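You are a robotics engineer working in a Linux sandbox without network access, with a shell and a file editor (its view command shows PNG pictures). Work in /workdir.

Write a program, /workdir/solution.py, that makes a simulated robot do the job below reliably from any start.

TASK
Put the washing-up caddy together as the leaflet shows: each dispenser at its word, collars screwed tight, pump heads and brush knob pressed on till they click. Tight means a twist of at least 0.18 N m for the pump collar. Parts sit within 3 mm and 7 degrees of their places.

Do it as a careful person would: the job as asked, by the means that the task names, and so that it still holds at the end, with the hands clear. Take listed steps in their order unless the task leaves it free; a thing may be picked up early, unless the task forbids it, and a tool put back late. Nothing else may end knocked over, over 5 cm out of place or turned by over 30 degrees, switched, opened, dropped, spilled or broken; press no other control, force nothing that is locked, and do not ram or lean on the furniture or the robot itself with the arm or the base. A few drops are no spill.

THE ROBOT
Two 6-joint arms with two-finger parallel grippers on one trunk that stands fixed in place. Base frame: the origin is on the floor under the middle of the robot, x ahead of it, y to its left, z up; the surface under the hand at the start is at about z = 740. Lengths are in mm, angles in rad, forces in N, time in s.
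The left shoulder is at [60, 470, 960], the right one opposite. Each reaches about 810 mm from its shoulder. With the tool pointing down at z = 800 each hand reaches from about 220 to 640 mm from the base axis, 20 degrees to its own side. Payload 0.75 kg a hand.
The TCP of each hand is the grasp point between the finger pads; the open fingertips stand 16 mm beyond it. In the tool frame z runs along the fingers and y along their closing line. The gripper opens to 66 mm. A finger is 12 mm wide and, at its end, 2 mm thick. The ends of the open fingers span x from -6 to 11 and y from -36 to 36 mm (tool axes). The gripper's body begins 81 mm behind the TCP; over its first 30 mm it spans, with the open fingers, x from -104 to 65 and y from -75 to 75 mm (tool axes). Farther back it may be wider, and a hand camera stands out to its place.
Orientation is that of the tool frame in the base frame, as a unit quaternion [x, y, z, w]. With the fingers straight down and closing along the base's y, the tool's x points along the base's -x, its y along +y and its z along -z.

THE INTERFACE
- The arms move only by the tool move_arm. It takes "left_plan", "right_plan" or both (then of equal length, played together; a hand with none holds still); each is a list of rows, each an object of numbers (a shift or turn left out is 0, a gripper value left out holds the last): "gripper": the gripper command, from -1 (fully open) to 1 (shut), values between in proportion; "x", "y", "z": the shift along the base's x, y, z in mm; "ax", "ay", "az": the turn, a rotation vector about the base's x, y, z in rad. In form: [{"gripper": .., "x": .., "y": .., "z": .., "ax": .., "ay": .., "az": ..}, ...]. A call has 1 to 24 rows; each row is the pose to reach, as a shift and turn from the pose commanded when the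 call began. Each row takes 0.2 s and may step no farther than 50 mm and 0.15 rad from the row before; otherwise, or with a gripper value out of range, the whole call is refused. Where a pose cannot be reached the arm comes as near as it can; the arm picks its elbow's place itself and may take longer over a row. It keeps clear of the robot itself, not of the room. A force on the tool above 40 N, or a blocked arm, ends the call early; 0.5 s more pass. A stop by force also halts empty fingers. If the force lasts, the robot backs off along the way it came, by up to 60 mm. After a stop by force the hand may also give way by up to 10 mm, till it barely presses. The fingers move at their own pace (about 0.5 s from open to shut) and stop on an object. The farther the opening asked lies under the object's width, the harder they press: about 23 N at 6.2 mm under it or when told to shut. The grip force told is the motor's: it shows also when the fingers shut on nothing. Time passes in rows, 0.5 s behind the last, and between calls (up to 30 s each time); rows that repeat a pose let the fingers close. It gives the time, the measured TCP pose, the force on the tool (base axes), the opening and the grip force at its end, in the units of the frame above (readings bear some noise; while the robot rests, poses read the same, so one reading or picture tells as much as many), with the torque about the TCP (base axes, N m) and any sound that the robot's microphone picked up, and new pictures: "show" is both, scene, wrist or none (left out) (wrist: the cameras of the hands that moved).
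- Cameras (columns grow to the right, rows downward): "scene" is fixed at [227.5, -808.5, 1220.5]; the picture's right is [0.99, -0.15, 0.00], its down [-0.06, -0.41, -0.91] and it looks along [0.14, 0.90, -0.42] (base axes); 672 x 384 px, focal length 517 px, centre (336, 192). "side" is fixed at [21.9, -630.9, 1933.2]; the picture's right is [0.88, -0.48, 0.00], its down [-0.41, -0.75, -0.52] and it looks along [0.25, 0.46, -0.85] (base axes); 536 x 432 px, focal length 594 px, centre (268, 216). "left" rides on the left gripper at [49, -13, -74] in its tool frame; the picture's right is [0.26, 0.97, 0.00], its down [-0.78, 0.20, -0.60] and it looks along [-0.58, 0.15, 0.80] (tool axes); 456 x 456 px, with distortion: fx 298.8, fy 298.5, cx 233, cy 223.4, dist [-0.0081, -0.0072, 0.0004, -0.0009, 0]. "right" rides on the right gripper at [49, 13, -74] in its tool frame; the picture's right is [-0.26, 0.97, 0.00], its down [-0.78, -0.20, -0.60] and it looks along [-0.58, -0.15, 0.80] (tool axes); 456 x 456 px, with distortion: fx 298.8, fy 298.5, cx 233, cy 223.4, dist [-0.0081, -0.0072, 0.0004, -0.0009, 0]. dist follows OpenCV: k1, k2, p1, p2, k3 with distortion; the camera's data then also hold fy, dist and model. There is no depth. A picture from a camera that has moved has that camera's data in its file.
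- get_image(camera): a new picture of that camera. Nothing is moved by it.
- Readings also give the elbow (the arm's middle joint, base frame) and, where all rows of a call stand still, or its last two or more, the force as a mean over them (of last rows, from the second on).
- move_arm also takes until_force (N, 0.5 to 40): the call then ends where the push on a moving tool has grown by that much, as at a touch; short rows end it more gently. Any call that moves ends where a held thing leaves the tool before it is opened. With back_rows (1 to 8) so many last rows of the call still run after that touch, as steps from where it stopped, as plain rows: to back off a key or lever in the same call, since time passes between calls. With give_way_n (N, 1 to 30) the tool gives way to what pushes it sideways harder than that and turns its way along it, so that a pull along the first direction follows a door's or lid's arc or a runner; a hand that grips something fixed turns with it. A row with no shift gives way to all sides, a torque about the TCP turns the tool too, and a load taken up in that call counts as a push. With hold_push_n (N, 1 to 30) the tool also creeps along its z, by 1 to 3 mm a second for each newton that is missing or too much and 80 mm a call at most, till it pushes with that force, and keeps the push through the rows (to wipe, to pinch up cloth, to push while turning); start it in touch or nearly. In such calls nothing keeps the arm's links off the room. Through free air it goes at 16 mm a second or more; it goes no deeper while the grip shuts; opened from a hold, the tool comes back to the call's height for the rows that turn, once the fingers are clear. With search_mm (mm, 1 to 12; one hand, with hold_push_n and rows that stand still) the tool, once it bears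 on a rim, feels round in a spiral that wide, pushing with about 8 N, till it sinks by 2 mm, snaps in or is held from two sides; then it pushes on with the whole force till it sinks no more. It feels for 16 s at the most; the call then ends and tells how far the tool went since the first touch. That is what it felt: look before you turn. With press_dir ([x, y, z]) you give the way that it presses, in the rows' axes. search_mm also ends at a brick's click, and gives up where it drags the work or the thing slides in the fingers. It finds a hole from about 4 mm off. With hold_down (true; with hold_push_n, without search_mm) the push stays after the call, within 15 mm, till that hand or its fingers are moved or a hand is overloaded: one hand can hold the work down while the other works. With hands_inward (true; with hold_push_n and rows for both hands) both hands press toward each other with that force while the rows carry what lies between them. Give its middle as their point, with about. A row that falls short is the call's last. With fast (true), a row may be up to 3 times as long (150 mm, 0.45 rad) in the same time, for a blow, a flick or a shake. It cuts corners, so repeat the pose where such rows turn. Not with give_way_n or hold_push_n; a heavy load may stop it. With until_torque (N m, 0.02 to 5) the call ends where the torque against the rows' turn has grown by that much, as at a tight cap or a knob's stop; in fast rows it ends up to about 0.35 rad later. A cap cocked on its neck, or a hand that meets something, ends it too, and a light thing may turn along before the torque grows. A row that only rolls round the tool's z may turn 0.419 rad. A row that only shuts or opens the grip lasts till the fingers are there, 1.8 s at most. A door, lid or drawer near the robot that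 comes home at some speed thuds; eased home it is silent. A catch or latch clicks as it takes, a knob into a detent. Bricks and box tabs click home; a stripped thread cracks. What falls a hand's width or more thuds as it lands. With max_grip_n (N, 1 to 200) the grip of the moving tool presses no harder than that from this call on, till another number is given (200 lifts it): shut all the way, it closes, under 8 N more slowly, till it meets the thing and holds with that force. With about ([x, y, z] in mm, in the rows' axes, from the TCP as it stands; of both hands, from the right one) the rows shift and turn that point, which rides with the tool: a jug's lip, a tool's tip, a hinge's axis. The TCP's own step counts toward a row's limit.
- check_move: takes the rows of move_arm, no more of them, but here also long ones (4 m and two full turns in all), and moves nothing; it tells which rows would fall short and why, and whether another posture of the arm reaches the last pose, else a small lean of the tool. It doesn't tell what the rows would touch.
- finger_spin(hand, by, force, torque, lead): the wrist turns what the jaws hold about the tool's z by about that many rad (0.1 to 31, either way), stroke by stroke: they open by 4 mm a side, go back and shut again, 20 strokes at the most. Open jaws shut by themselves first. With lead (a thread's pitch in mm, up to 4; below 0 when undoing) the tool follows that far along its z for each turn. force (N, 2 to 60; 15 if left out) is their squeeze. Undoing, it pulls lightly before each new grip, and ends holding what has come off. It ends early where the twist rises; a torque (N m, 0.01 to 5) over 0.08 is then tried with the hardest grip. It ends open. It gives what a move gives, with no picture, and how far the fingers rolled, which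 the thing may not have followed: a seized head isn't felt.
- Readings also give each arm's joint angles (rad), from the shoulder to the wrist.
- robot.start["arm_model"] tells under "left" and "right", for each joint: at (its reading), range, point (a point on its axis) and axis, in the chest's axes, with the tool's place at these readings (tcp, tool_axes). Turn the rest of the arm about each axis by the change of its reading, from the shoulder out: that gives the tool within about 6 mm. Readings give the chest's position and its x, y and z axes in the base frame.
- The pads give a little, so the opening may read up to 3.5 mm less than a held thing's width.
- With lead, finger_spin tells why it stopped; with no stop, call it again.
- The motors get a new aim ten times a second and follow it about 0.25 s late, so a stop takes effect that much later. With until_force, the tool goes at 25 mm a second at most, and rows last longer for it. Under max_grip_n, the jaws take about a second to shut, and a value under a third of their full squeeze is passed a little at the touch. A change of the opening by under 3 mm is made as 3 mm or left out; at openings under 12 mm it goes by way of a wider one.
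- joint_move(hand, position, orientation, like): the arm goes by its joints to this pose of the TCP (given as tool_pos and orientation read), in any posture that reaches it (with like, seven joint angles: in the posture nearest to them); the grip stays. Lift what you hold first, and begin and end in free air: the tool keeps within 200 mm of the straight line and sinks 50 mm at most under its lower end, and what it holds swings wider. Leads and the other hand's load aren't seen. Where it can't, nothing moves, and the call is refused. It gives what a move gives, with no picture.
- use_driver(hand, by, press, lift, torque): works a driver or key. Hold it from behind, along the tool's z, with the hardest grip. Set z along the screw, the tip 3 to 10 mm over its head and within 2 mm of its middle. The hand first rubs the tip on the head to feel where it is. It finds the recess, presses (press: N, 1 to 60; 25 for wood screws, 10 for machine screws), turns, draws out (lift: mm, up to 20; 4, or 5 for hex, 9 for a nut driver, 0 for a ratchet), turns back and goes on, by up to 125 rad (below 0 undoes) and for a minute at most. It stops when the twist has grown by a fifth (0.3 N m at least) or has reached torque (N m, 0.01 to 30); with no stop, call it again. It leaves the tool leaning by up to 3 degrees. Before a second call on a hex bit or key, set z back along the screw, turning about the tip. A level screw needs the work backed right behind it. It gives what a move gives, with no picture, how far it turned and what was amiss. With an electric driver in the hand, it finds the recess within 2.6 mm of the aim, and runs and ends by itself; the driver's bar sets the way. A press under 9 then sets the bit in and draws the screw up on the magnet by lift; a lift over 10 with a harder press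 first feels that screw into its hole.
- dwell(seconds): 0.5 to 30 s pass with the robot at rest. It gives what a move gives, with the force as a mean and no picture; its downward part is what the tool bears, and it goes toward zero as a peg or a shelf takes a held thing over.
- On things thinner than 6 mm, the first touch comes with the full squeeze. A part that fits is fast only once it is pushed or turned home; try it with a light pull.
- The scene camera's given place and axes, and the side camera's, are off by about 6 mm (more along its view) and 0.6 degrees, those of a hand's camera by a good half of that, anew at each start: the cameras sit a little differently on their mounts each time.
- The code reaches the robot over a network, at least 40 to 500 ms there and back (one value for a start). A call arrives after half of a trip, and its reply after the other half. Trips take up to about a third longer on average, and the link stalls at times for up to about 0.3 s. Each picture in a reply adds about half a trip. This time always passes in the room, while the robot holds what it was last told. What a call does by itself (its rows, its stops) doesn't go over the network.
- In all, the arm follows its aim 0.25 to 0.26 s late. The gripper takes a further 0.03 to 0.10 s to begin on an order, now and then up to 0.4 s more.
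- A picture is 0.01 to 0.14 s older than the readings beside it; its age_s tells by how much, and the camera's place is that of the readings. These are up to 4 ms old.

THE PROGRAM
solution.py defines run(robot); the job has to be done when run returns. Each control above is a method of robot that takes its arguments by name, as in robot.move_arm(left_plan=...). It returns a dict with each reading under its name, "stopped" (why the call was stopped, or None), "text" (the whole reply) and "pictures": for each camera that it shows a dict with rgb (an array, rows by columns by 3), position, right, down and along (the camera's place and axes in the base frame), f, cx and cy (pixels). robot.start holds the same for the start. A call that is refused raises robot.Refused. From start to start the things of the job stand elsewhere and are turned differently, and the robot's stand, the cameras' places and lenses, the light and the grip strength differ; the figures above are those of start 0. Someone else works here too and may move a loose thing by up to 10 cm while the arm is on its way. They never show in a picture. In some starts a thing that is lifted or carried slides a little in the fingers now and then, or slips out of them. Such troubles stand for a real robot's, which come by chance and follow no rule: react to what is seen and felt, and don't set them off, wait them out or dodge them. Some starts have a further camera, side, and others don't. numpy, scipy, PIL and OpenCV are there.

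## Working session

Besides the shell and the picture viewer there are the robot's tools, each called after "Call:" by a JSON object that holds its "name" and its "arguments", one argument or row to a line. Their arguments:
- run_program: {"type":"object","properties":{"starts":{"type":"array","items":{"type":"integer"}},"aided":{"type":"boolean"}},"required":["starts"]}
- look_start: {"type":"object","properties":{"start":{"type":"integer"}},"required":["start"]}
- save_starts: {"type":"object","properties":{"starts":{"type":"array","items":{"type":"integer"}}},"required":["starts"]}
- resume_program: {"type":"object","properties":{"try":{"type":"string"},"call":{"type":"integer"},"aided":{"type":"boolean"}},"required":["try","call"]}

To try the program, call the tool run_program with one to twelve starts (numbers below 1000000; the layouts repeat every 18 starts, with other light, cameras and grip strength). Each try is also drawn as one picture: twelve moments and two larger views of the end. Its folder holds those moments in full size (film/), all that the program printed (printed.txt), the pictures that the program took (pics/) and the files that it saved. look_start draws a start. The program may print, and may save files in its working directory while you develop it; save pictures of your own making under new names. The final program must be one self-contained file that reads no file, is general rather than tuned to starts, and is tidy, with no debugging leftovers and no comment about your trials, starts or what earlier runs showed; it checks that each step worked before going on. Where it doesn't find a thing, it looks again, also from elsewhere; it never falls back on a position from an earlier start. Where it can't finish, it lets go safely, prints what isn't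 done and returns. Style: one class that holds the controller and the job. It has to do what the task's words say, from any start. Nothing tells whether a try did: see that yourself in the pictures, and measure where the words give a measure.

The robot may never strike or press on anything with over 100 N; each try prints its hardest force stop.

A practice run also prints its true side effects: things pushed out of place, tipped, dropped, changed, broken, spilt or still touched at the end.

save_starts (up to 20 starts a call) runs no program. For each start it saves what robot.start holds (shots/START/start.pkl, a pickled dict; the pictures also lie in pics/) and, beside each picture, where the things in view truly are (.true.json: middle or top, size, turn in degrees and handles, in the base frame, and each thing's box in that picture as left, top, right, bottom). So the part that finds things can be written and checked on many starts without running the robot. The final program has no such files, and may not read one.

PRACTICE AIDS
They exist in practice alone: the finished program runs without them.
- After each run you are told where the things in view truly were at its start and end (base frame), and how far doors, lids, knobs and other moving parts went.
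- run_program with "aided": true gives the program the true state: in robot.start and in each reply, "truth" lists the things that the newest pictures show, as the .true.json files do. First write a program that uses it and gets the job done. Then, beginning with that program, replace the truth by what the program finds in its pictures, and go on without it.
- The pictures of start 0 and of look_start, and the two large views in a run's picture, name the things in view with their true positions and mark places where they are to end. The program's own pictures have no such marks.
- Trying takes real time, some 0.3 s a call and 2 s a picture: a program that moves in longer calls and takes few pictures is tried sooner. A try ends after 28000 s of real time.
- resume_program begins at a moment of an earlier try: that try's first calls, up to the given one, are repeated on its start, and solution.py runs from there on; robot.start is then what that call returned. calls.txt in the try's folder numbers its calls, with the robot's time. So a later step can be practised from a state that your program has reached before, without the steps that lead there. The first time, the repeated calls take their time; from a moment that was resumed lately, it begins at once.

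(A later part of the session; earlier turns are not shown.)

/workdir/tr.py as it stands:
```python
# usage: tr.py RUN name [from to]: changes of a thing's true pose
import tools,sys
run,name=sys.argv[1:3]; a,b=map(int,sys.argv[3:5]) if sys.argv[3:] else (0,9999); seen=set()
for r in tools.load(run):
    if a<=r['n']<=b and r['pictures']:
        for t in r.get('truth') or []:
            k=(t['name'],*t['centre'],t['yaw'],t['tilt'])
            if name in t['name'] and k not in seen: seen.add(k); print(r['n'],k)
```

```bash
cd /workdir && sed -n 296,312p runs/030_start20/log.txt; python tr.py 030_start20 "collar" 200 290 | tail -n 4; sed -n 484,504p runs/030_start24/log.txt; sed -n 560,600p runs/030_start34/log.txt; python tr.py 030_start34 "grid"
```

```text
  see first collar [0.85] [121] [ 0.44  0.11  0.16  0.05  0.12 -0.01]
  screwed 3 [  0.43   0.08 -10.92] bottle [-0.09 -0.12  0.13  0.06  0.11 -0.74]
== first collar call 268 t=559.6 cpu=39
plan second collar left 0.9 tilt 5 slant [ 0. -0.  0.] spot None taker None
 snap 271 left
  see second collar [0.   0.   0.09] [110] [24.89  6.11  0.17  0.01 -0.   -0.  ]
MISHAP the second collar is not where it was
 snap 275 left
 snap 278 left
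 snap 280 left
 snap 282 left
second collar 0.52
plan second collar left 0.8 tilt 5 slant [ 0.  0. -0.] spot None taker None
 snap 284 left
  see second collar [0.7] [120] [ 0.2  -0.31 -0.31  0.    0.05 -0.  ]
 snap 286 left
  see second collar [0.84] [149] [ 0.1  -0.21  0.25 -0.01 -0.07 -0.  ]
237 ('pump collar', 549.0, 170.0, 857.0, -123.0, 0)
268 ('pump collar', 548.0, 170.0, 855.0, 41.0, 0)
271 ('pump collar', 407.0, 93.0, 748.0, -113.0, 0)
290 ('pump collar', 408.0, 92.0, 773.0, -113.0, 0)
 snap 414 right
  see second head [0.79] [118] [ 0.1  -0.1   0.07 -0.12 -0.27  0.18]
  see base [0.76] [85, 80, 75, 55, 22] [-0.03  0.37  0.23  0.03 -0.   -0.09]
  see HANDS dispenser [0.8] [30] [ 0.04  0.03  0.24 -0.12  0.13 -0.12]
  see second pump [0.64] [57] [-0.13 -0.06  0.26 -0.18 -0.15  0.03]
 snap 416 right
  see second head [0.76] [118] [-0.01 -0.07  0.05 -0.14  0.05  0.04]
  see base [0.78] [118, 79, 72, 39, 12] [-0.13 -0.27  0.12 -0.02 -0.03 -0.09]
  see HANDS dispenser [0.78] [36] [ 0.04 -0.08  0.41  0.11  0.05  0.18]
  see second pump [0. 0. 0.] [0] [0. 0. 0. 0. 0. 0.]
MISHAP the second pump is not where it was
 snap 421 left
 snap 424 left
 snap 426 left
 snap 429 left
  see second pump [0.79] [36] [ 0.4   0.48  0.18 -0.16 -0.05  0.  ]
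  see second pump [0.71] [45] [-1.34 -1.67  1.58 -0.45  0.03 -0.  ]
  see second pump [0.71] [53] [-1.01 -0.5   0.88 -0.19  0.38 -0.  ]
  see second pump [0.66] [49] [-0.79  0.38  0.62  0.71 -0.05 -0.  ]
  easiest 0.5940296933530076
 snap 433 right
 snap 486 right
  see grid [0.69] [410] [ 0.09 -0.17  0.    0.06  0.08 -0.25]
  easiest 1.0185019088124228
 snap 489 right
  see grid [0.83] [409] [ 0.02 -0.06  0.21 -0.04 -0.02 -0.12]
  see base [0.77] [73, 61, 57, 29, 26, 21, 18, 14] [-0.74  0.55  0.21  0.11 -0.13 -0.02]
 snap 491 right
  see grid [0.83] [409] [ 0.02 -0.04  0.12 -0.06  0.02  0.01]
  see base [0.85] [118, 73, 36, 34, 25, 21, 10] [ 0.08 -0.06 -0.11  0.02  0.04 -0.01]
  off [ 0.49 -1.68 -0.92 -0.37 -0.12  0.02]
  entered 0 [ 0.17  0.2  -0.04  0.18  0.13 -0.12]
  entered 0 [ 1.66 -1.44 -2.6  -0.25 -0.17 -0.06]
  entered 0 [ 0.27  0.68 -3.88  0.41 -0.11 -0.06]
  seated [-0.29  1.13  6.59  0.71  0.32  0.01]
 snap 499 right
  see grid [0.84] [343] [ 0.01  0.01 -0.09  0.02 -0.08  0.01]
  see base [0.79] [279, 73, 52, 17] [ 0.28  0.23 -0.04  0.08 -0.03  0.01]
  seen [-0.35  0.78  6.24  0.63  0.2   0.01]
MISHAP the grid does not go down
  easiest 1.0811937958245035
 snap 503 right
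  see grid [0.82] [407] [ 0.01 -0.01  0.    0.01 -0.03  0.02]
  see base [0.78] [72, 51, 32, 29, 20, 18, 16, 11] [ 0.06 -0.18  0.08  0.03  0.08 -0.  ]
 snap 505 right
  see grid [0.83] [405] [ 0.05 -0.03  0.02 -0.03 -0.07  0.04]
  see base [0.81] [89, 73, 51, 30, 26, 20] [ 0.06  0.12 -0.17  0.02  0.02  0.02]
  off [-0.15  1.82  4.82  0.57  0.05  0.08]
 snap 507 right
  see grid [0.84] [404] [-0.    0.01  0.    0.02  0.02 -0.02]
  see base [0.84] [115, 73, 37, 34, 20, 22, 10] [ 0.04 -0.23 -0.25  0.02  0.03  0.03]
  off [ 0.26 -1.   -0.75  0.04  0.02  0.05]
  entered 0 [ 0.76 -0.7  -4.42 -0.16 -0.2  -0.05]
  seated [ 0.03  0.35  0.66  0.25  0.26 -0.11]
 snap 513 right
  see grid [0.85] [344] [-0.17 -0.01 -0.06  0.    0.18 -0.06]
  see base [0.83] [322, 67, 53] [ 0.2   0.01 -0.05  0.05 -0.04 -0.  ]
  seen [-0.26  0.19  0.64  0.19  0.43 -0.13]
 snap 516 right
  see base [0.84] [303, 71, 67, 23, 20] [-0.13 -0.14  0.25 -0.   -0.01  0.03]
  see grid [0.87] [351] [-0.53  0.64  0.03 -0.12 -0.07  0.12]
  in place? grid [-0.78  0.83  0.68  0.09  0.36 -0.01]
0 ('drain grid', 411.0, 276.0, 768.0, 177.0, 0)
469 ('drain grid', 411.0, 276.0, 794.0, 178.0, 0)
472 ('drain grid', 336.0, 5.0, 790.0, 89.0, 0)
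476 ('drain grid', 337.0, 5.0, 768.0, 89.0, 0)
486 ('drain grid', 336.0, 5.0, 791.0, 90.0, 0)
489 ('drain grid', 514.0, -77.0, 830.0, 89.0, 1)
491 ('drain grid', 514.0, -76.0, 813.0, 89.0, 1)
499 ('drain grid', 516.0, -76.0, 784.0, 89.0, 0)
503 ('drain grid', 517.0, -76.0, 846.0, 89.0, 1)
505 ('drain grid', 517.0, -76.0, 818.0, 89.0, 0)
507 ('drain grid', 514.0, -76.0, 813.0, 89.0, 0)
513 ('drain grid', 516.0, -76.0, 778.0, 89.0, 0)
601 ('drain grid', 516.0, -75.0, 778.0, 89.0, 0)
```

```bash
cd /workdir && ls && wc -l src/*.py && cat src/a_geometry.py src/b_shapes.py
```

```text
_resume.py
build.sh
dev.py
e1.py
e2.py
e3.py
e4.py
e5.py
e6.py
fit1.py
fit2.py
fit3.py
fit4.py
fit5.py
fit6.py
fit7.py
fit8.py
fs.py
job.py
kin.py
lay.py
lg.sh
log.txt
mk.sh
off.py
pics
res.py
runs
sect.py
shots
show.py
show2.py
shp.py
solution.py
src
src_old_a
src_old_b
src_old_c
src_old_d
start0
sub.py
t1.py
t10.py
t11.py
t12.py
t13.py
t14.py
t15.py
t16.py
t17.py
t18.py
t19.py
t2.py
t20.py
t21.py
t22.py
t23.py
t24.py
t25.py
t26.py
t27.py
t28.py
t3.py
t4.py
t5.py
t6.py
t7.py
t8.py
t9.py
tools.py
tr.py
v
vis.py
x1.py
x2.py
x3.py
x4.py
x5.py
xc.py
xlib.py
  183 src/a_geometry.py
  291 src/b_shapes.py
  212 src/c_pictures.py
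  308 src/d_sense.py
  166 src/e_move.py
  184 src/f_plan.py
  112 src/g_look.py
  360 src/h_handle.py
   10 src/z_run.py
 1826 total
"""Puts the washing-up caddy together as its leaflet shows.

The outlines of the parts are fitted to the pictures of the hand cameras. One Kalman filter
holds the places of all parts and the errors of both arms, so every look also calibrates the
arm that takes it. Lengths are in mm, angles in rad; a pose is a 4 x 4 matrix.
"""
from contextlib import contextmanager, suppress
from functools import lru_cache
from types import SimpleNamespace as Record

import cv2
import numpy as np
from scipy.spatial.transform import Rotation

cv2.setNumThreads(1)

TABLE = 740.0
HANDS = ("left", "right")
OTHER = {"left": "right", "right": "left"}
SIDE = {"left": 1, "right": -1}


# ---------------------------------------------------------------- poses

def pose(shift=(0, 0, 0), turn=(0, 0, 0)):
    """The pose, or stack of poses, with this shift and rotation vector."""
    shift, turn = np.broadcast_arrays(np.asarray(shift, float), np.asarray(turn, float))
    out = np.tile(np.eye(4), shift.shape[:-1] + (1, 1))
    matrices = Rotation.from_rotvec(turn.reshape(-1, 3).copy()).as_matrix()
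    out[..., :3, :3] = matrices.reshape(shift.shape + (3,))
    out[..., :3, 3] = shift
    return out


def spin(axis, angle):
    """A turn, or stack of turns, about the x (0), y (1) or z (2) axis."""
    out = np.tile(np.eye(4), np.shape(angle) + (1, 1))
    i, j = (axis + 1) % 3, (axis + 2) % 3
    out[..., i, i] = out[..., j, j] = np.cos(angle)
    out[..., j, i], out[..., i, j] = np.sin(angle), -np.sin(angle)
    return out


def twist(step):
    return pose(step[..., :3], step[..., 3:])


def untwist(frame):
    return np.r_[frame[:3, 3], Rotation.from_matrix(frame[:3, :3]).as_rotvec()]


def inverse(frame):
    return np.linalg.inv(frame)


def carry(frame, points):
    """Points, given in a frame, as seen from outside it."""
    points = np.asarray(points, float)
    if frame.ndim == 2:
        return points @ frame[:3, :3].T + frame[:3, 3]
    return points @ frame[..., :3, :3].swapaxes(-1, -2) + frame[..., None, :3, 3]


def adjoint(frame):
    """Maps a small motion, given in a frame, to the same motion as seen from outside it."""
    turn = frame[:3, :3]
    return np.block([[turn, np.cross(frame[:3, 3], turn.T).T], [np.zeros((3, 3)), turn]])


def raised(frame, height):
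    return pose([0, 0, height]) @ frame


def heading(frame):
    return np.arctan2(frame[1, 0], frame[0, 0])


def azimuth_of(tool):
    return np.arctan2(-tool[0, 1], tool[1, 1])


def lean(frame):
    return np.arccos(np.clip(frame[2, 2], -1, 1))


def upright(frame, height=TABLE):
    return pose([frame[0, 3], frame[1, 3], height], [0, 0, heading(frame)])


def length(vectors):
    return np.linalg.norm(vectors, axis=-1)


def unit(vectors):
    return vectors / np.maximum(length(vectors), 1e-9)[..., None]


def wrap(angle, period=2 * np.pi):
    return (angle + period / 2) % period - period / 2


def pointing(place, azimuth, tilt=0):
    """A tool pose: fingers down, camera looking toward the azimuth, fingertips tilted that way."""
    return pose(place) @ spin(2, azimuth) @ spin(1, np.pi - tilt)


# ---------------------------------------------------------------- the arms

SHOULDER = {hand: np.array([60.0, 470.0 * SIDE[hand], 960.0]) for hand in HANDS}
UPPER_ARM, FOREARM, TOOL = np.array([59.55, 0, 300.0]), 300.0, 199.8
JOINTS = [0, 1, 3, 4, 5, 6]
JOINT_LOW = np.array([-3.0, -1.7, 0.42, -2.0, 0.1, -2.95])
JOINT_HIGH = np.array([3.0, 1.215, 2.9, 2.0, 2.1, 2.95])
JOINT_MARGIN = np.array([0.06, 0.025, 0.06, 0.06, 0.06, 0.06])
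FRICTION = np.array([2.7, 13.0, 8.0, 1.7, 2.3, 4.5]) / 1000
STIFFNESS = np.array([300, 320, 350, 60, 100, 10]) * 1000.0
LINKS = pose([[0, 0, 0], [0, 0, 0], UPPER_ARM, [0, 0, FOREARM], [0, 0, 0], [0, 0, 0], [0, 0, TOOL]])
AXES = (2, 1, 1, 2, 1, 2)


def senses(hand):
    return np.array([-SIDE[hand] if axis == 2 else 1 for axis in AXES])


def chain(hand, joints):
    """The frames of the six joints and of the tool."""
    frames, frame = [], pose(SHOULDER[hand])
    for link, axis, angle in zip(LINKS, AXES, np.moveaxis(joints * senses(hand), -1, 0)):
        frame = frame @ link @ spin(axis, angle)
        frames.append(frame)
    return frames + [frame @ LINKS[6]]


def forward(hand, joints):
    return chain(hand, joints)[-1]


def jacobian(hand, joints, point):
    """How each joint shifts a point that rides on the tool, and how it turns the tool."""
    frames = chain(hand, joints)
    axes = np.array([frame[:3, axis] for frame, axis in zip(frames, AXES)]) * senses(hand)[:, None]
    return np.c_[np.cross(axes, [point - frame[:3, 3] for frame in frames[:6]]), axes].T


def backward(hand, tool):
    """The joints for a tool pose or a stack of them; NaN where it is out of reach."""
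    wrist = tool[..., :3, 3] - TOOL * tool[..., :3, 2] - SHOULDER[hand]
    upper, crook = length(UPPER_ARM), np.arctan2(UPPER_ARM[0], UPPER_ARM[2])
    cosine = (length(wrist) ** 2 - upper ** 2 - FOREARM ** 2) / (2 * upper * FOREARM)
    bend = np.where(abs(cosine) <= 1, np.arccos(np.clip(cosine, -1, 1)), np.nan)
    waist = np.arctan2(wrist[..., 1], wrist[..., 0])
    shoulder = (np.arctan2(length(wrist[..., :2]), wrist[..., 2]) - crook
                - np.arctan2(FOREARM * np.sin(bend), upper + FOREARM * np.cos(bend)))
    rest = spin(1, -shoulder - bend - crook) @ spin(2, -waist) @ tool
    joints = [waist, shoulder, bend + crook, np.arctan2(rest[..., 1, 2], rest[..., 0, 2]),
              np.arccos(np.clip(rest[..., 2, 2], -1, 1)), np.arctan2(rest[..., 2, 1], -rest[..., 2, 0])]
    return np.stack(joints, -1) * senses(hand)


def read_joints(hand, reading):
    """The joint angles, refined by the finer readings of the tool and the elbow."""
    joints = np.array(reading[hand + "_joint angles"])[JOINTS]
    frames = chain(hand, joints)
    tool, elbow = frames[6], frames[2][:3, 3]
    turn = Rotation.from_quat(reading[hand + "_orientation"]) * Rotation.from_matrix(tool[:3, :3]).inv()
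    slopes = np.vstack([jacobian(hand, joints, tool[:3, 3]),
                        jacobian(hand, joints, elbow)[:3] * [1, 1, 0, 0, 0, 0], np.eye(6)])
    misses = np.r_[reading[hand + "_tool_pos"] - tool[:3, 3], turn.as_rotvec(),
                   reading[hand + "_elbow"] - elbow, np.zeros(6)]
    noise = np.repeat([0.07, 0.0006, 0.3, 0.0006], [3, 3, 3, 6])
    return joints + np.linalg.lstsq(slopes / noise[:, None], misses / noise, rcond=None)[0]


def sag(hand, joints):
    """How far the joints sink from their aim under the arm's weight."""
    frames = chain(hand, joints)
    ahead = frames[0][..., :2, 0]
    elbow, wrist = (((frames[i][..., :2, 3] - SHOULDER[hand][:2]) * ahead).sum(-1) for i in (2, 3))
    out = np.zeros(np.shape(joints))
    out[..., 1], out[..., 2], out[..., 4] = 4.2e-5 * elbow + 2.4e-5 * wrist, 1e-5 * (wrist - elbow), 0.005
    return out


# ---------------------------------------------------------------- shapes

def lathe(profile, x=0, sides=32):
    """Rings of points round an upright axis, from (radius, height) pairs."""
    angles = np.arange(sides) * 2 * np.pi / sides
    circle = np.c_[np.cos(angles), np.sin(angles)] * (1 + (np.pi / sides) ** 2 / 3)
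    return np.array([np.c_[circle * radius + [x, 0], np.full(sides, z)] for radius, z in profile])


def prism(profile, x=0, y=0, bevel=0):
    """Rectangular rings of points, from (half length, half width, height) triples."""
    rings = []
    for a, b, z in profile:
        cut = min(bevel, a, b)
        half = np.array([(a, b - cut), (a - cut, b), (cut - a, b), (-a, b - cut)] if bevel else [(a, b), (-a, b)])
        rings.append(np.c_[np.r_[half, -half] + [x, y], np.full(2 * len(half), z)])
    return np.array(rings)


def box(a, b, low, high, y=0, bevel=0):
    sides = [(a - bevel, b - bevel, low), (a, b, low + bevel), (a, b, high - bevel), (a - bevel, b - bevel, high)]
    return prism([(0, 0, low)] + (sides if bevel else sides[1:3]) + [(0, 0, high)], 0, y, bevel)


def well(x, a, b, top):
    rim = [(4.1, 10.4), (4.1, top), (0, top - 2), (0, 10.4)]
    return prism([(a + out, b + out, z) for out, z in rim], x)


def mesh(lofts, crease=62):
    """Faces and edges over stacks of rings; an edge sharper than the crease shows as a line."""
    corners, faces, edges, sides = [], [], [], []
    for loft in lofts:
        rings, count = loft.shape[:2]
        first_corner, first_face = sum(map(len, corners)), sum(map(len, faces))
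        ring, place = np.mgrid[:rings - 1, :count]
        here, beside = ring * count + place, ring * count + (place + 1) % count
        corners.append(loft.reshape(-1, 3))
        faces.append(first_corner + np.dstack([here, beside, beside + count, here + count]).reshape(-1, 4))
        edges.append(first_corner + np.r_[np.dstack([beside, beside + count]),
                                          np.dstack([here, beside])[1:]].reshape(-1, 2))
        sides.append(first_face + np.r_[np.dstack([here, beside]),
                                        np.dstack([here, here - count])[1:]].reshape(-1, 2))
    corners, faces, edges, sides = map(np.concatenate, (corners, faces, edges, sides))
    quads, ends = corners[faces], corners[edges]
    spans = np.cross(quads[:, 2] - quads[:, 0], quads[:, 3] - quads[:, 1])
    normals = unit(spans)
    fold = (normals[sides[:, 0]] * normals[sides[:, 1]]).sum(1)
    real = (fold < 0.9999) & (length(normals[sides]).min(1) > 0.5) & (length(ends[:, 0] - ends[:, 1]) > 1e-3)
    middle = (corners.min(0) + corners.max(0)) / 2
    return Record(quads=quads, normals=normals, levels=(normals * quads.mean(1)).sum(1), ends=ends[real],
                  sides=sides[real], sharp=fold[real] < np.cos(np.radians(crease)), areas=length(spans) / 2,
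                  middle=middle, radius=length(corners - middle).max())


def outline(shape, eye, step):
    """Points and directions along the edges that face the eye, about one step of angle apart."""
    facing = (shape.normals @ eye > shape.levels)[shape.sides].sum(1)
    start, end = shape.ends[(facing == 1) | ((facing == 2) & shape.sharp)].swapaxes(0, 1)
    sight = (start + end) / 2 - eye
    spans = length(np.cross(end - start, sight)) / length(sight) ** 2
    passed = np.cumsum(spans)
    marks = np.arange(step / 2, spans.sum(), step)
    edge = np.searchsorted(passed[:-1], marks)
    along = (end - start)[edge]
    return end[edge] - along * ((passed[edge] - marks) / spans[edge])[:, None], unit(along)


def hides(shape, frame, points):
    """Which of the points a shape hides; all is given as seen from the camera."""
    hidden = np.zeros(len(points), bool)
    near = length(np.cross(unit(points), carry(frame, shape.middle))) < shape.radius
    if near.any():
        back = inverse(frame)
        eye, local = back[:3, 3], carry(back, points[near])
        front = shape.normals @ eye > shape.levels
        behind = local @ shape.normals[front].T < shape.levels[front] - 0.3
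        quads = shape.quads[front] - eye
        for wall in np.cross(quads, np.roll(quads, -1, 1)).swapaxes(0, 1):
            behind &= (local - eye) @ wall.T <= 1e-3
        hidden[near] = behind.any(1)
    return hidden


def slab(a, b, low, high, x=0, y=0):
    """A box to keep clear of: middle, half sizes and the radius of its upright edges."""
    return [x, y, (low + high) / 2, a, b, (high - low) / 2, 0]


def drum(radius, low, high, x=0):
    return [x, 0, (low + high) / 2, radius, radius, (high - low) / 2, radius]


def walls(x, a, b, top):
    return [solid for sign in (-1, 1) for solid in (slab(2, b + 4, 10, top, x + sign * (a + 2)),
                                                    slab(a + 4, 2, 10, top, x, sign * (b + 2)))]


def gaps(solids, points):
    """The distance of each point from the nearest of the solids; below zero inside."""
    over = abs(points[..., None, :] - solids[:, :3]) - solids[:, 3:6]
    flat = over[..., :2] + solids[:, 6:]
    across = length(np.maximum(flat, 0)) + np.minimum(flat.max(-1), 0) - solids[:, 6]
    outside = np.hypot(np.maximum(across, 0), np.maximum(over[..., 2], 0))
    return (outside + np.minimum(np.maximum(across, over[..., 2]), 0)).min(-1)


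def skin(solids, step):
    """Points spread over the surfaces of the solids."""
    points = []
    for solid in np.array(solids, float):
        axes = [np.linspace(-1, 1, int(np.ceil(2 * half / step)) + 1) for half in solid[3:6]]
        grid = np.stack(np.meshgrid(*axes), -1).reshape(-1, 3)
        grid = grid[abs(grid).max(1) == 1]
        if solid[6]:
            grid[:, :2] = unit(grid[:, :2]) * abs(grid[:, :2]).max(1, keepdims=True)
        points.append(solid[:3] + grid * solid[3:6])
    return np.concatenate(points)


def finger_loft(sign):
    sections = [(0, 0, 18, 18, -80), (-22, 22, 9.5, 29, -80), (-22, 33.4, 7.6, 29, -61),
                (-22.8, 33.4, 6.7, 28.2, -51.7), (-20.75, 19.2, 5.3, 25.2, -37.9),
                (-1.73, 8.23, 0.1, 1.76, 16), (3, 3, 1, 1, 16)]
    loft = np.array([[(near, outer, z), (far, outer, z), (far, inner, z), (near, inner, z)]
                     for far, near, inner, outer, z in sections])
    return loft[:, ::sign] * [1, sign, 1]


@lru_cache(64)
def finger_pair(opening):
    return Record(shape=mesh([finger_loft(sign) + [0, sign * opening / 2, 0] for sign in (1, -1)], 180))


FINGER_SKIN = np.concatenate([np.linspace(finger_loft(1)[5], finger_loft(1)[4], 10).reshape(-1, 3),
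                              np.linspace(finger_loft(1)[3], finger_loft(1)[1], 4).reshape(-1, 3), [[3, 1.8, 16]]])
GRIPPER = np.array([slab(30, 75, -118, -81), slab(30, 26, -150, -92, -74), slab(14, 24, -92, -65, 51),
                    slab(34, 32, -235, -118)])
GRIPPER_SKIN = skin(GRIPPER, 22)
PAD = np.array([3.0, 0, 8])
ROUND = 24
NOTCH = 2 * np.pi / ROUND
NOTCHES = spin(2, np.arange(ROUND) * NOTCH)
TILTS = np.radians(np.arange(-30, 66, 5))


def hand_skin(opening):
    """Points on the gripper, and the room that each needs round it."""
    finger = FINGER_SKIN + [0, opening / 2, 0]
    return np.r_[finger, finger * [1, -1, 1], GRIPPER_SKIN], np.repeat([0, 7], [2 * len(finger), len(GRIPPER_SKIN)])


def sort(lofts, solids, rims, turns, grips=(), crease=62, swing=np.pi, apart=(7, 7), doubt=2.5, play=14,
         skews=(0,), rolls=(0,)):
    """A kind of part: its looks, its bulk, the level rims that show from above, its symmetry and its grips.

    A grip is (point, width, closing); it closes along the part's x or y axis, or any way. The
    grasps are the tool's poses on the part, by slant, grip, azimuth and tilt. In all slants but
    the first the fingers, wider than the part by the play, meet it skewed or rolled by some
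    notches, and turn it square as they close.
    """
    solids = np.array(solids, float)
    towers = solids + np.array([0, 0, -100, 0, 0, 100, 0])
    slants = [(skew, roll) for skew in skews for roll in rolls]
    grasps = np.zeros((len(slants), len(grips), ROUND, len(TILTS), 4, 4))
    handicaps = np.full(grasps.shape[:4], np.inf)
    for slant, grip in np.ndindex(grasps.shape[:2]):
        (skew, roll), (point, width, closing) = slants[slant], grips[grip]
        level = pose(point) @ NOTCHES[:, None] @ spin(2, skew * NOTCH) @ spin(0, roll * NOTCH)
        grasps[slant, grip] = level @ pointing([0, 0, 0], 0, TILTS) @ pose(-PAD)
        square = (abs(NOTCHES[:, "xyz".find(closing), 1]) > 0.999) | (not closing)
        points, padding = hand_skin(min(width + play, 66))
        free = (gaps(towers, carry(grasps[slant, grip, square], points)) - padding).min(-1) > 2
        free &= gaps(solids, carry(grasps[0, grip, square], hand_skin(width + 5)[0])).min(-1) > 2.3
        handicaps[slant, grip, square] = np.where(free, 0.7 * abs(skew) + 2 * abs(roll), np.inf)
    return Record(shape=mesh(lofts, crease), solids=solids, towers=towers, skin=skin(solids, 14), rims=rims,
                  turns=turns, swing=swing / turns, apart=apart, doubt=doubt, play=play,
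                  grasps=grasps, handicaps=handicaps, widths=[grip[1] for grip in grips])


def ring(radius, z, x=0):
    return lathe([(radius, z)], x, 24)[0]


def frame_of(a, b, z, x=0, y=0):
    return prism([(a, b, z)], x, y)[0]


GRID_BARS = np.linspace(-34.6, 34.6, 8)
KINDS = {
    "base": sort(
        [prism([(140, 46, 0), (140, 46, 8.8), (138.3, 44.3, 10.5), (0, 0, 10.5)]),
         well(-108.1, 25.5, 25.5, 30.7), well(-42.1, 25.5, 25.5, 30.7), well(33.65, 33.8, 37.8, 40.6),
         lathe([(32.5, 10.4), (32.5, 18.2), (28.3, 17.6), (28.3, 10.4)], 105.6)],
        [slab(140, 46, 0, 10), drum(32.3, 10, 18, 105.8)]
        + walls(-108, 25.6, 25.6, 31) + walls(-42, 25.6, 25.6, 31) + walls(33.7, 33.8, 37.8, 41),
        [frame_of(139.5, 45.7, 10), frame_of(28, 28, 31, -108), frame_of(28, 28, 31, -42),
         frame_of(36, 40, 41, 33.7), ring(30, 18, 106)], 1, crease=50),
    "leaflet": sort(
        [carry(spin(1, 0.5), box(0.3, 210, 0, 298))],
        [slab(30, 215, 0, z + 20, 0.55 * z + 29) for z in range(0, 260, 20)],
        [np.array([[0, -210, 1], [0, 210, 1]])], 1, swing=0.3, apart=(7, 61), doubt=35),
    "block": sort([box(27.8, 59.8, 0, 72)], [slab(28, 60, 0, 72)], [frame_of(28, 60, 72)], 2),
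    "bottle": sort(
        [box(25, 25, 0, 90.4, bevel=3.1), lathe([(12, 90.4), (12, 107), (11, 108), (9.4, 108), (9.4, 90.5)])],
        [slab(25, 25, 0, 90.5), drum(12, 90, 108)], [frame_of(24, 24, 90), ring(9, 108), ring(12, 108)], 4,
        [((0, 0, 103.5), 24, ""), ((0, 0, 80), 50, "x"), ((0, 0, 80), 50, "y")]),
    "pump": sort(
        [lathe([(0, -98), (2.3, -98), (2.3, -34), (8, -34), (8, 0), (11.4, 0), (11.4, 3.1), (5.8, 3.1),
                (5.8, 36), (4.8, 37), (0, 37)], sides=24)],
        [drum(2.3, -98, -34), drum(8, -34, 0), drum(11.4, 0, 3), drum(5.8, 3, 37)],
        [ring(5.7, 37), ring(11.4, 3)], ROUND, [((0, 0, 24), 12, ""), ((0, 0, -20), 16, "")], crease=40),
    "collar": sort([lathe([(0, 0), (16, 0), (16, 15.7), (15.05, 17), (6.6, 17), (6.6, 16.9)])],
                   [drum(16, 0, 17)], [ring(15, 17), ring(6.6, 17), ring(6.6, 17)], ROUND, [((0, 0, 11), 32, "")],
                   crease=50),
    "head": sort(
        [lathe([(0, 0), (10.4, 0), (10.4, 18.5), (8.9, 20), (0, 20)], sides=24),
         box(3.65, 12.5, 12.8, 19.1, -21.5, 0.8)],
        [drum(10.3, 0, 20), slab(3.7, 13, 14, 19, 0, -21.5)], [ring(10, 19), frame_of(3.6, 12, 19, 0, -22.5)], 1,
        [((0, 0, 12), 21, "")], crease=50),
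    "grid": sort(
        [box(33.1, 2.6, 0, 6.1, y, 0.6) for y in GRID_BARS]
        + [prism([(33, 37, 0), (0, 0, 0)]), box(1.9, 35.8, 5, 42.5, 0, 0.6), box(4.95, 13.8, 41.1, 55.9, 0, 1.2)],
        [slab(33, 37, 0, 5.6), slab(2, 35.5, 5, 42), slab(5, 14, 41, 56)],
        [frame_of(33, 2.6, 5, 0, y) for y in GRID_BARS] + [frame_of(5, 14, 56), frame_of(2, 35, 42)], 2,
        [((0, 0, 51), 10, "x"), ((0, 0, 52.5), 27.6, "y")], doubt=5),
    "bar": sort([box(12.5, 35.2, 0, 53.8, bevel=2)], [slab(12.5, 35, 0, 54)], [frame_of(12, 34.5, 53)], 2,
                [((0, y, 47), 25, "x") for y in (-24, 0, 24)], play=36, skews=(0, -1, 1, -2, 2), rolls=(0, -1, 1)),
    "dish": sort([lathe([(0, 0), (28, 0), (28, 23), (26.5, 24), (24.5, 24), (22.8, 21.6), (22.8, 5), (0, 5)])],
                 [drum(28, 0, 24)], [ring(28, 24), ring(22.7, 24)], ROUND, [((0, 0, 19), 56, "")]),
    "brush": sort(
        [lathe([(0, 0), (21.2, 0), (21.2, 20.5), (22, 20.5), (22, 34), (20, 36), (5, 36), (5, 46.7), (3.8, 48),
                (0, 48)])],
        [drum(20.6, 0, 21), drum(22, 21, 36), drum(5, 36, 48)], [ring(22, 35), ring(4.9, 48)], ROUND,
        [((0, 0, 31), 44, "")], crease=35),
    "knob": sort([lathe([(0, 0), (11.8, 0), (11.8, 15.6), (16, 15.6), (16, 26.8), (11.1, 32), (0, 32)])],
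                 [drum(11.3, 0, 15), drum(16, 15, 32)], [ring(11, 32), ring(16, 27)], ROUND,
                 [((0, 0, 26), 32, "")], crease=30, play=18, rolls=(0, -1, 1)),
}

# Each part's kind, and its lightness, redness and blueness compared with the table.
PARTS = {
    "base": ("base", -0.55, -0.02, 0.04),
    "leaflet": ("leaflet", 0.25, 0.06, -0.12),
    "pump block": ("block", 0, 0.17, -0.21),
    "DISH dispenser": ("bottle", -0.25, -0.27, -0.29),
    "HANDS dispenser": ("bottle", 0.18, 0.07, -0.13),
    "soap": ("bar", -0.06, -0.28, 0.31),
    "brush": ("brush", 0.03, 0.16, -0.24),
    "knob": ("knob", -0.48, 0.55, -0.09),
    "grid": ("grid", 0.05, 0.02, -0.01),
    "dish": ("dish", 0.09, 0.02, -0.02),
    "pumice": ("bar", 0.15, 0.02, -0.04),
    "first head": ("head", -0.6, 0, 0.02),
    "second head": ("head", -0.6, 0, 0.02),
    "first collar": ("collar", -0.08, 0.03, -0.04),
    "second collar": ("collar", -0.08, 0.03, -0.04),
    "first pump": ("pump", 0.08, 0.02, -0.02),
    "second pump": ("pump", 0.08, 0.02, -0.02),
}


def step(part, host, seat, mouths, finish=None, play=8):
    """A part goes to a seat on its host.

    On the way down it has to be aimed at each of the mouths: (its height over the seat, the
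    level on the part that enters there). The fingers let go of it with the play.
    """
    return Record(part=part, host=host, seat=pose(seat), mouths=mouths, finish=finish, play=play)


STEPS = [
    step("DISH dispenser", "base", (-108.1, 0, 10), [(21, 0)]),
    step("HANDS dispenser", "base", (-42.1, 0, 10), [(21, 0)]),
    step("first pump", "DISH dispenser", (0, 0, 108), [(98, -98), (34, -34)]),
    step("second pump", "HANDS dispenser", (0, 0, 108), [(98, -98), (34, -34)]),
    step("first collar", "first pump", (0, 0, -4.4), [(41, 8), (24, 17)], "screw"),
    step("second collar", "second pump", (0, 0, -4.4), [(41, 8), (24, 17)], "screw"),
    step("first head", "first pump", (0, 0, 26.5), [(10.5, 0)], "press"),
    step("second head", "second pump", (0, 0, 26.5), [(10.5, 0)], "press"),
    step("grid", "base", (33.65, 0, 10), [(31, 0)]),
    step("pumice", "base", (14.6, 0, 16), [(50, 0), (25, 0), (6, 0)], play=6),
    step("soap", "base", (52.7, 0, 16), [(50, 0), (25, 0), (6, 0)], play=6),
    step("dish", "base", (105.6, 0, 10), [(8, 0)]),
    step("brush", "dish", (0, 0, 5), [(19, 0)]),
    step("knob", "brush", (0, 0, 36), [(12, 0)], "press"),
]
STEP_OF = {step.part: step for step in STEPS}
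# The pumps cannot stand on the table; they wait in their block.
HOLES = {name: step(name, "pump block", (0, y, 109), [(61, -98)]) for name, y in (("first pump", 30), ("second pump", -30))}
```

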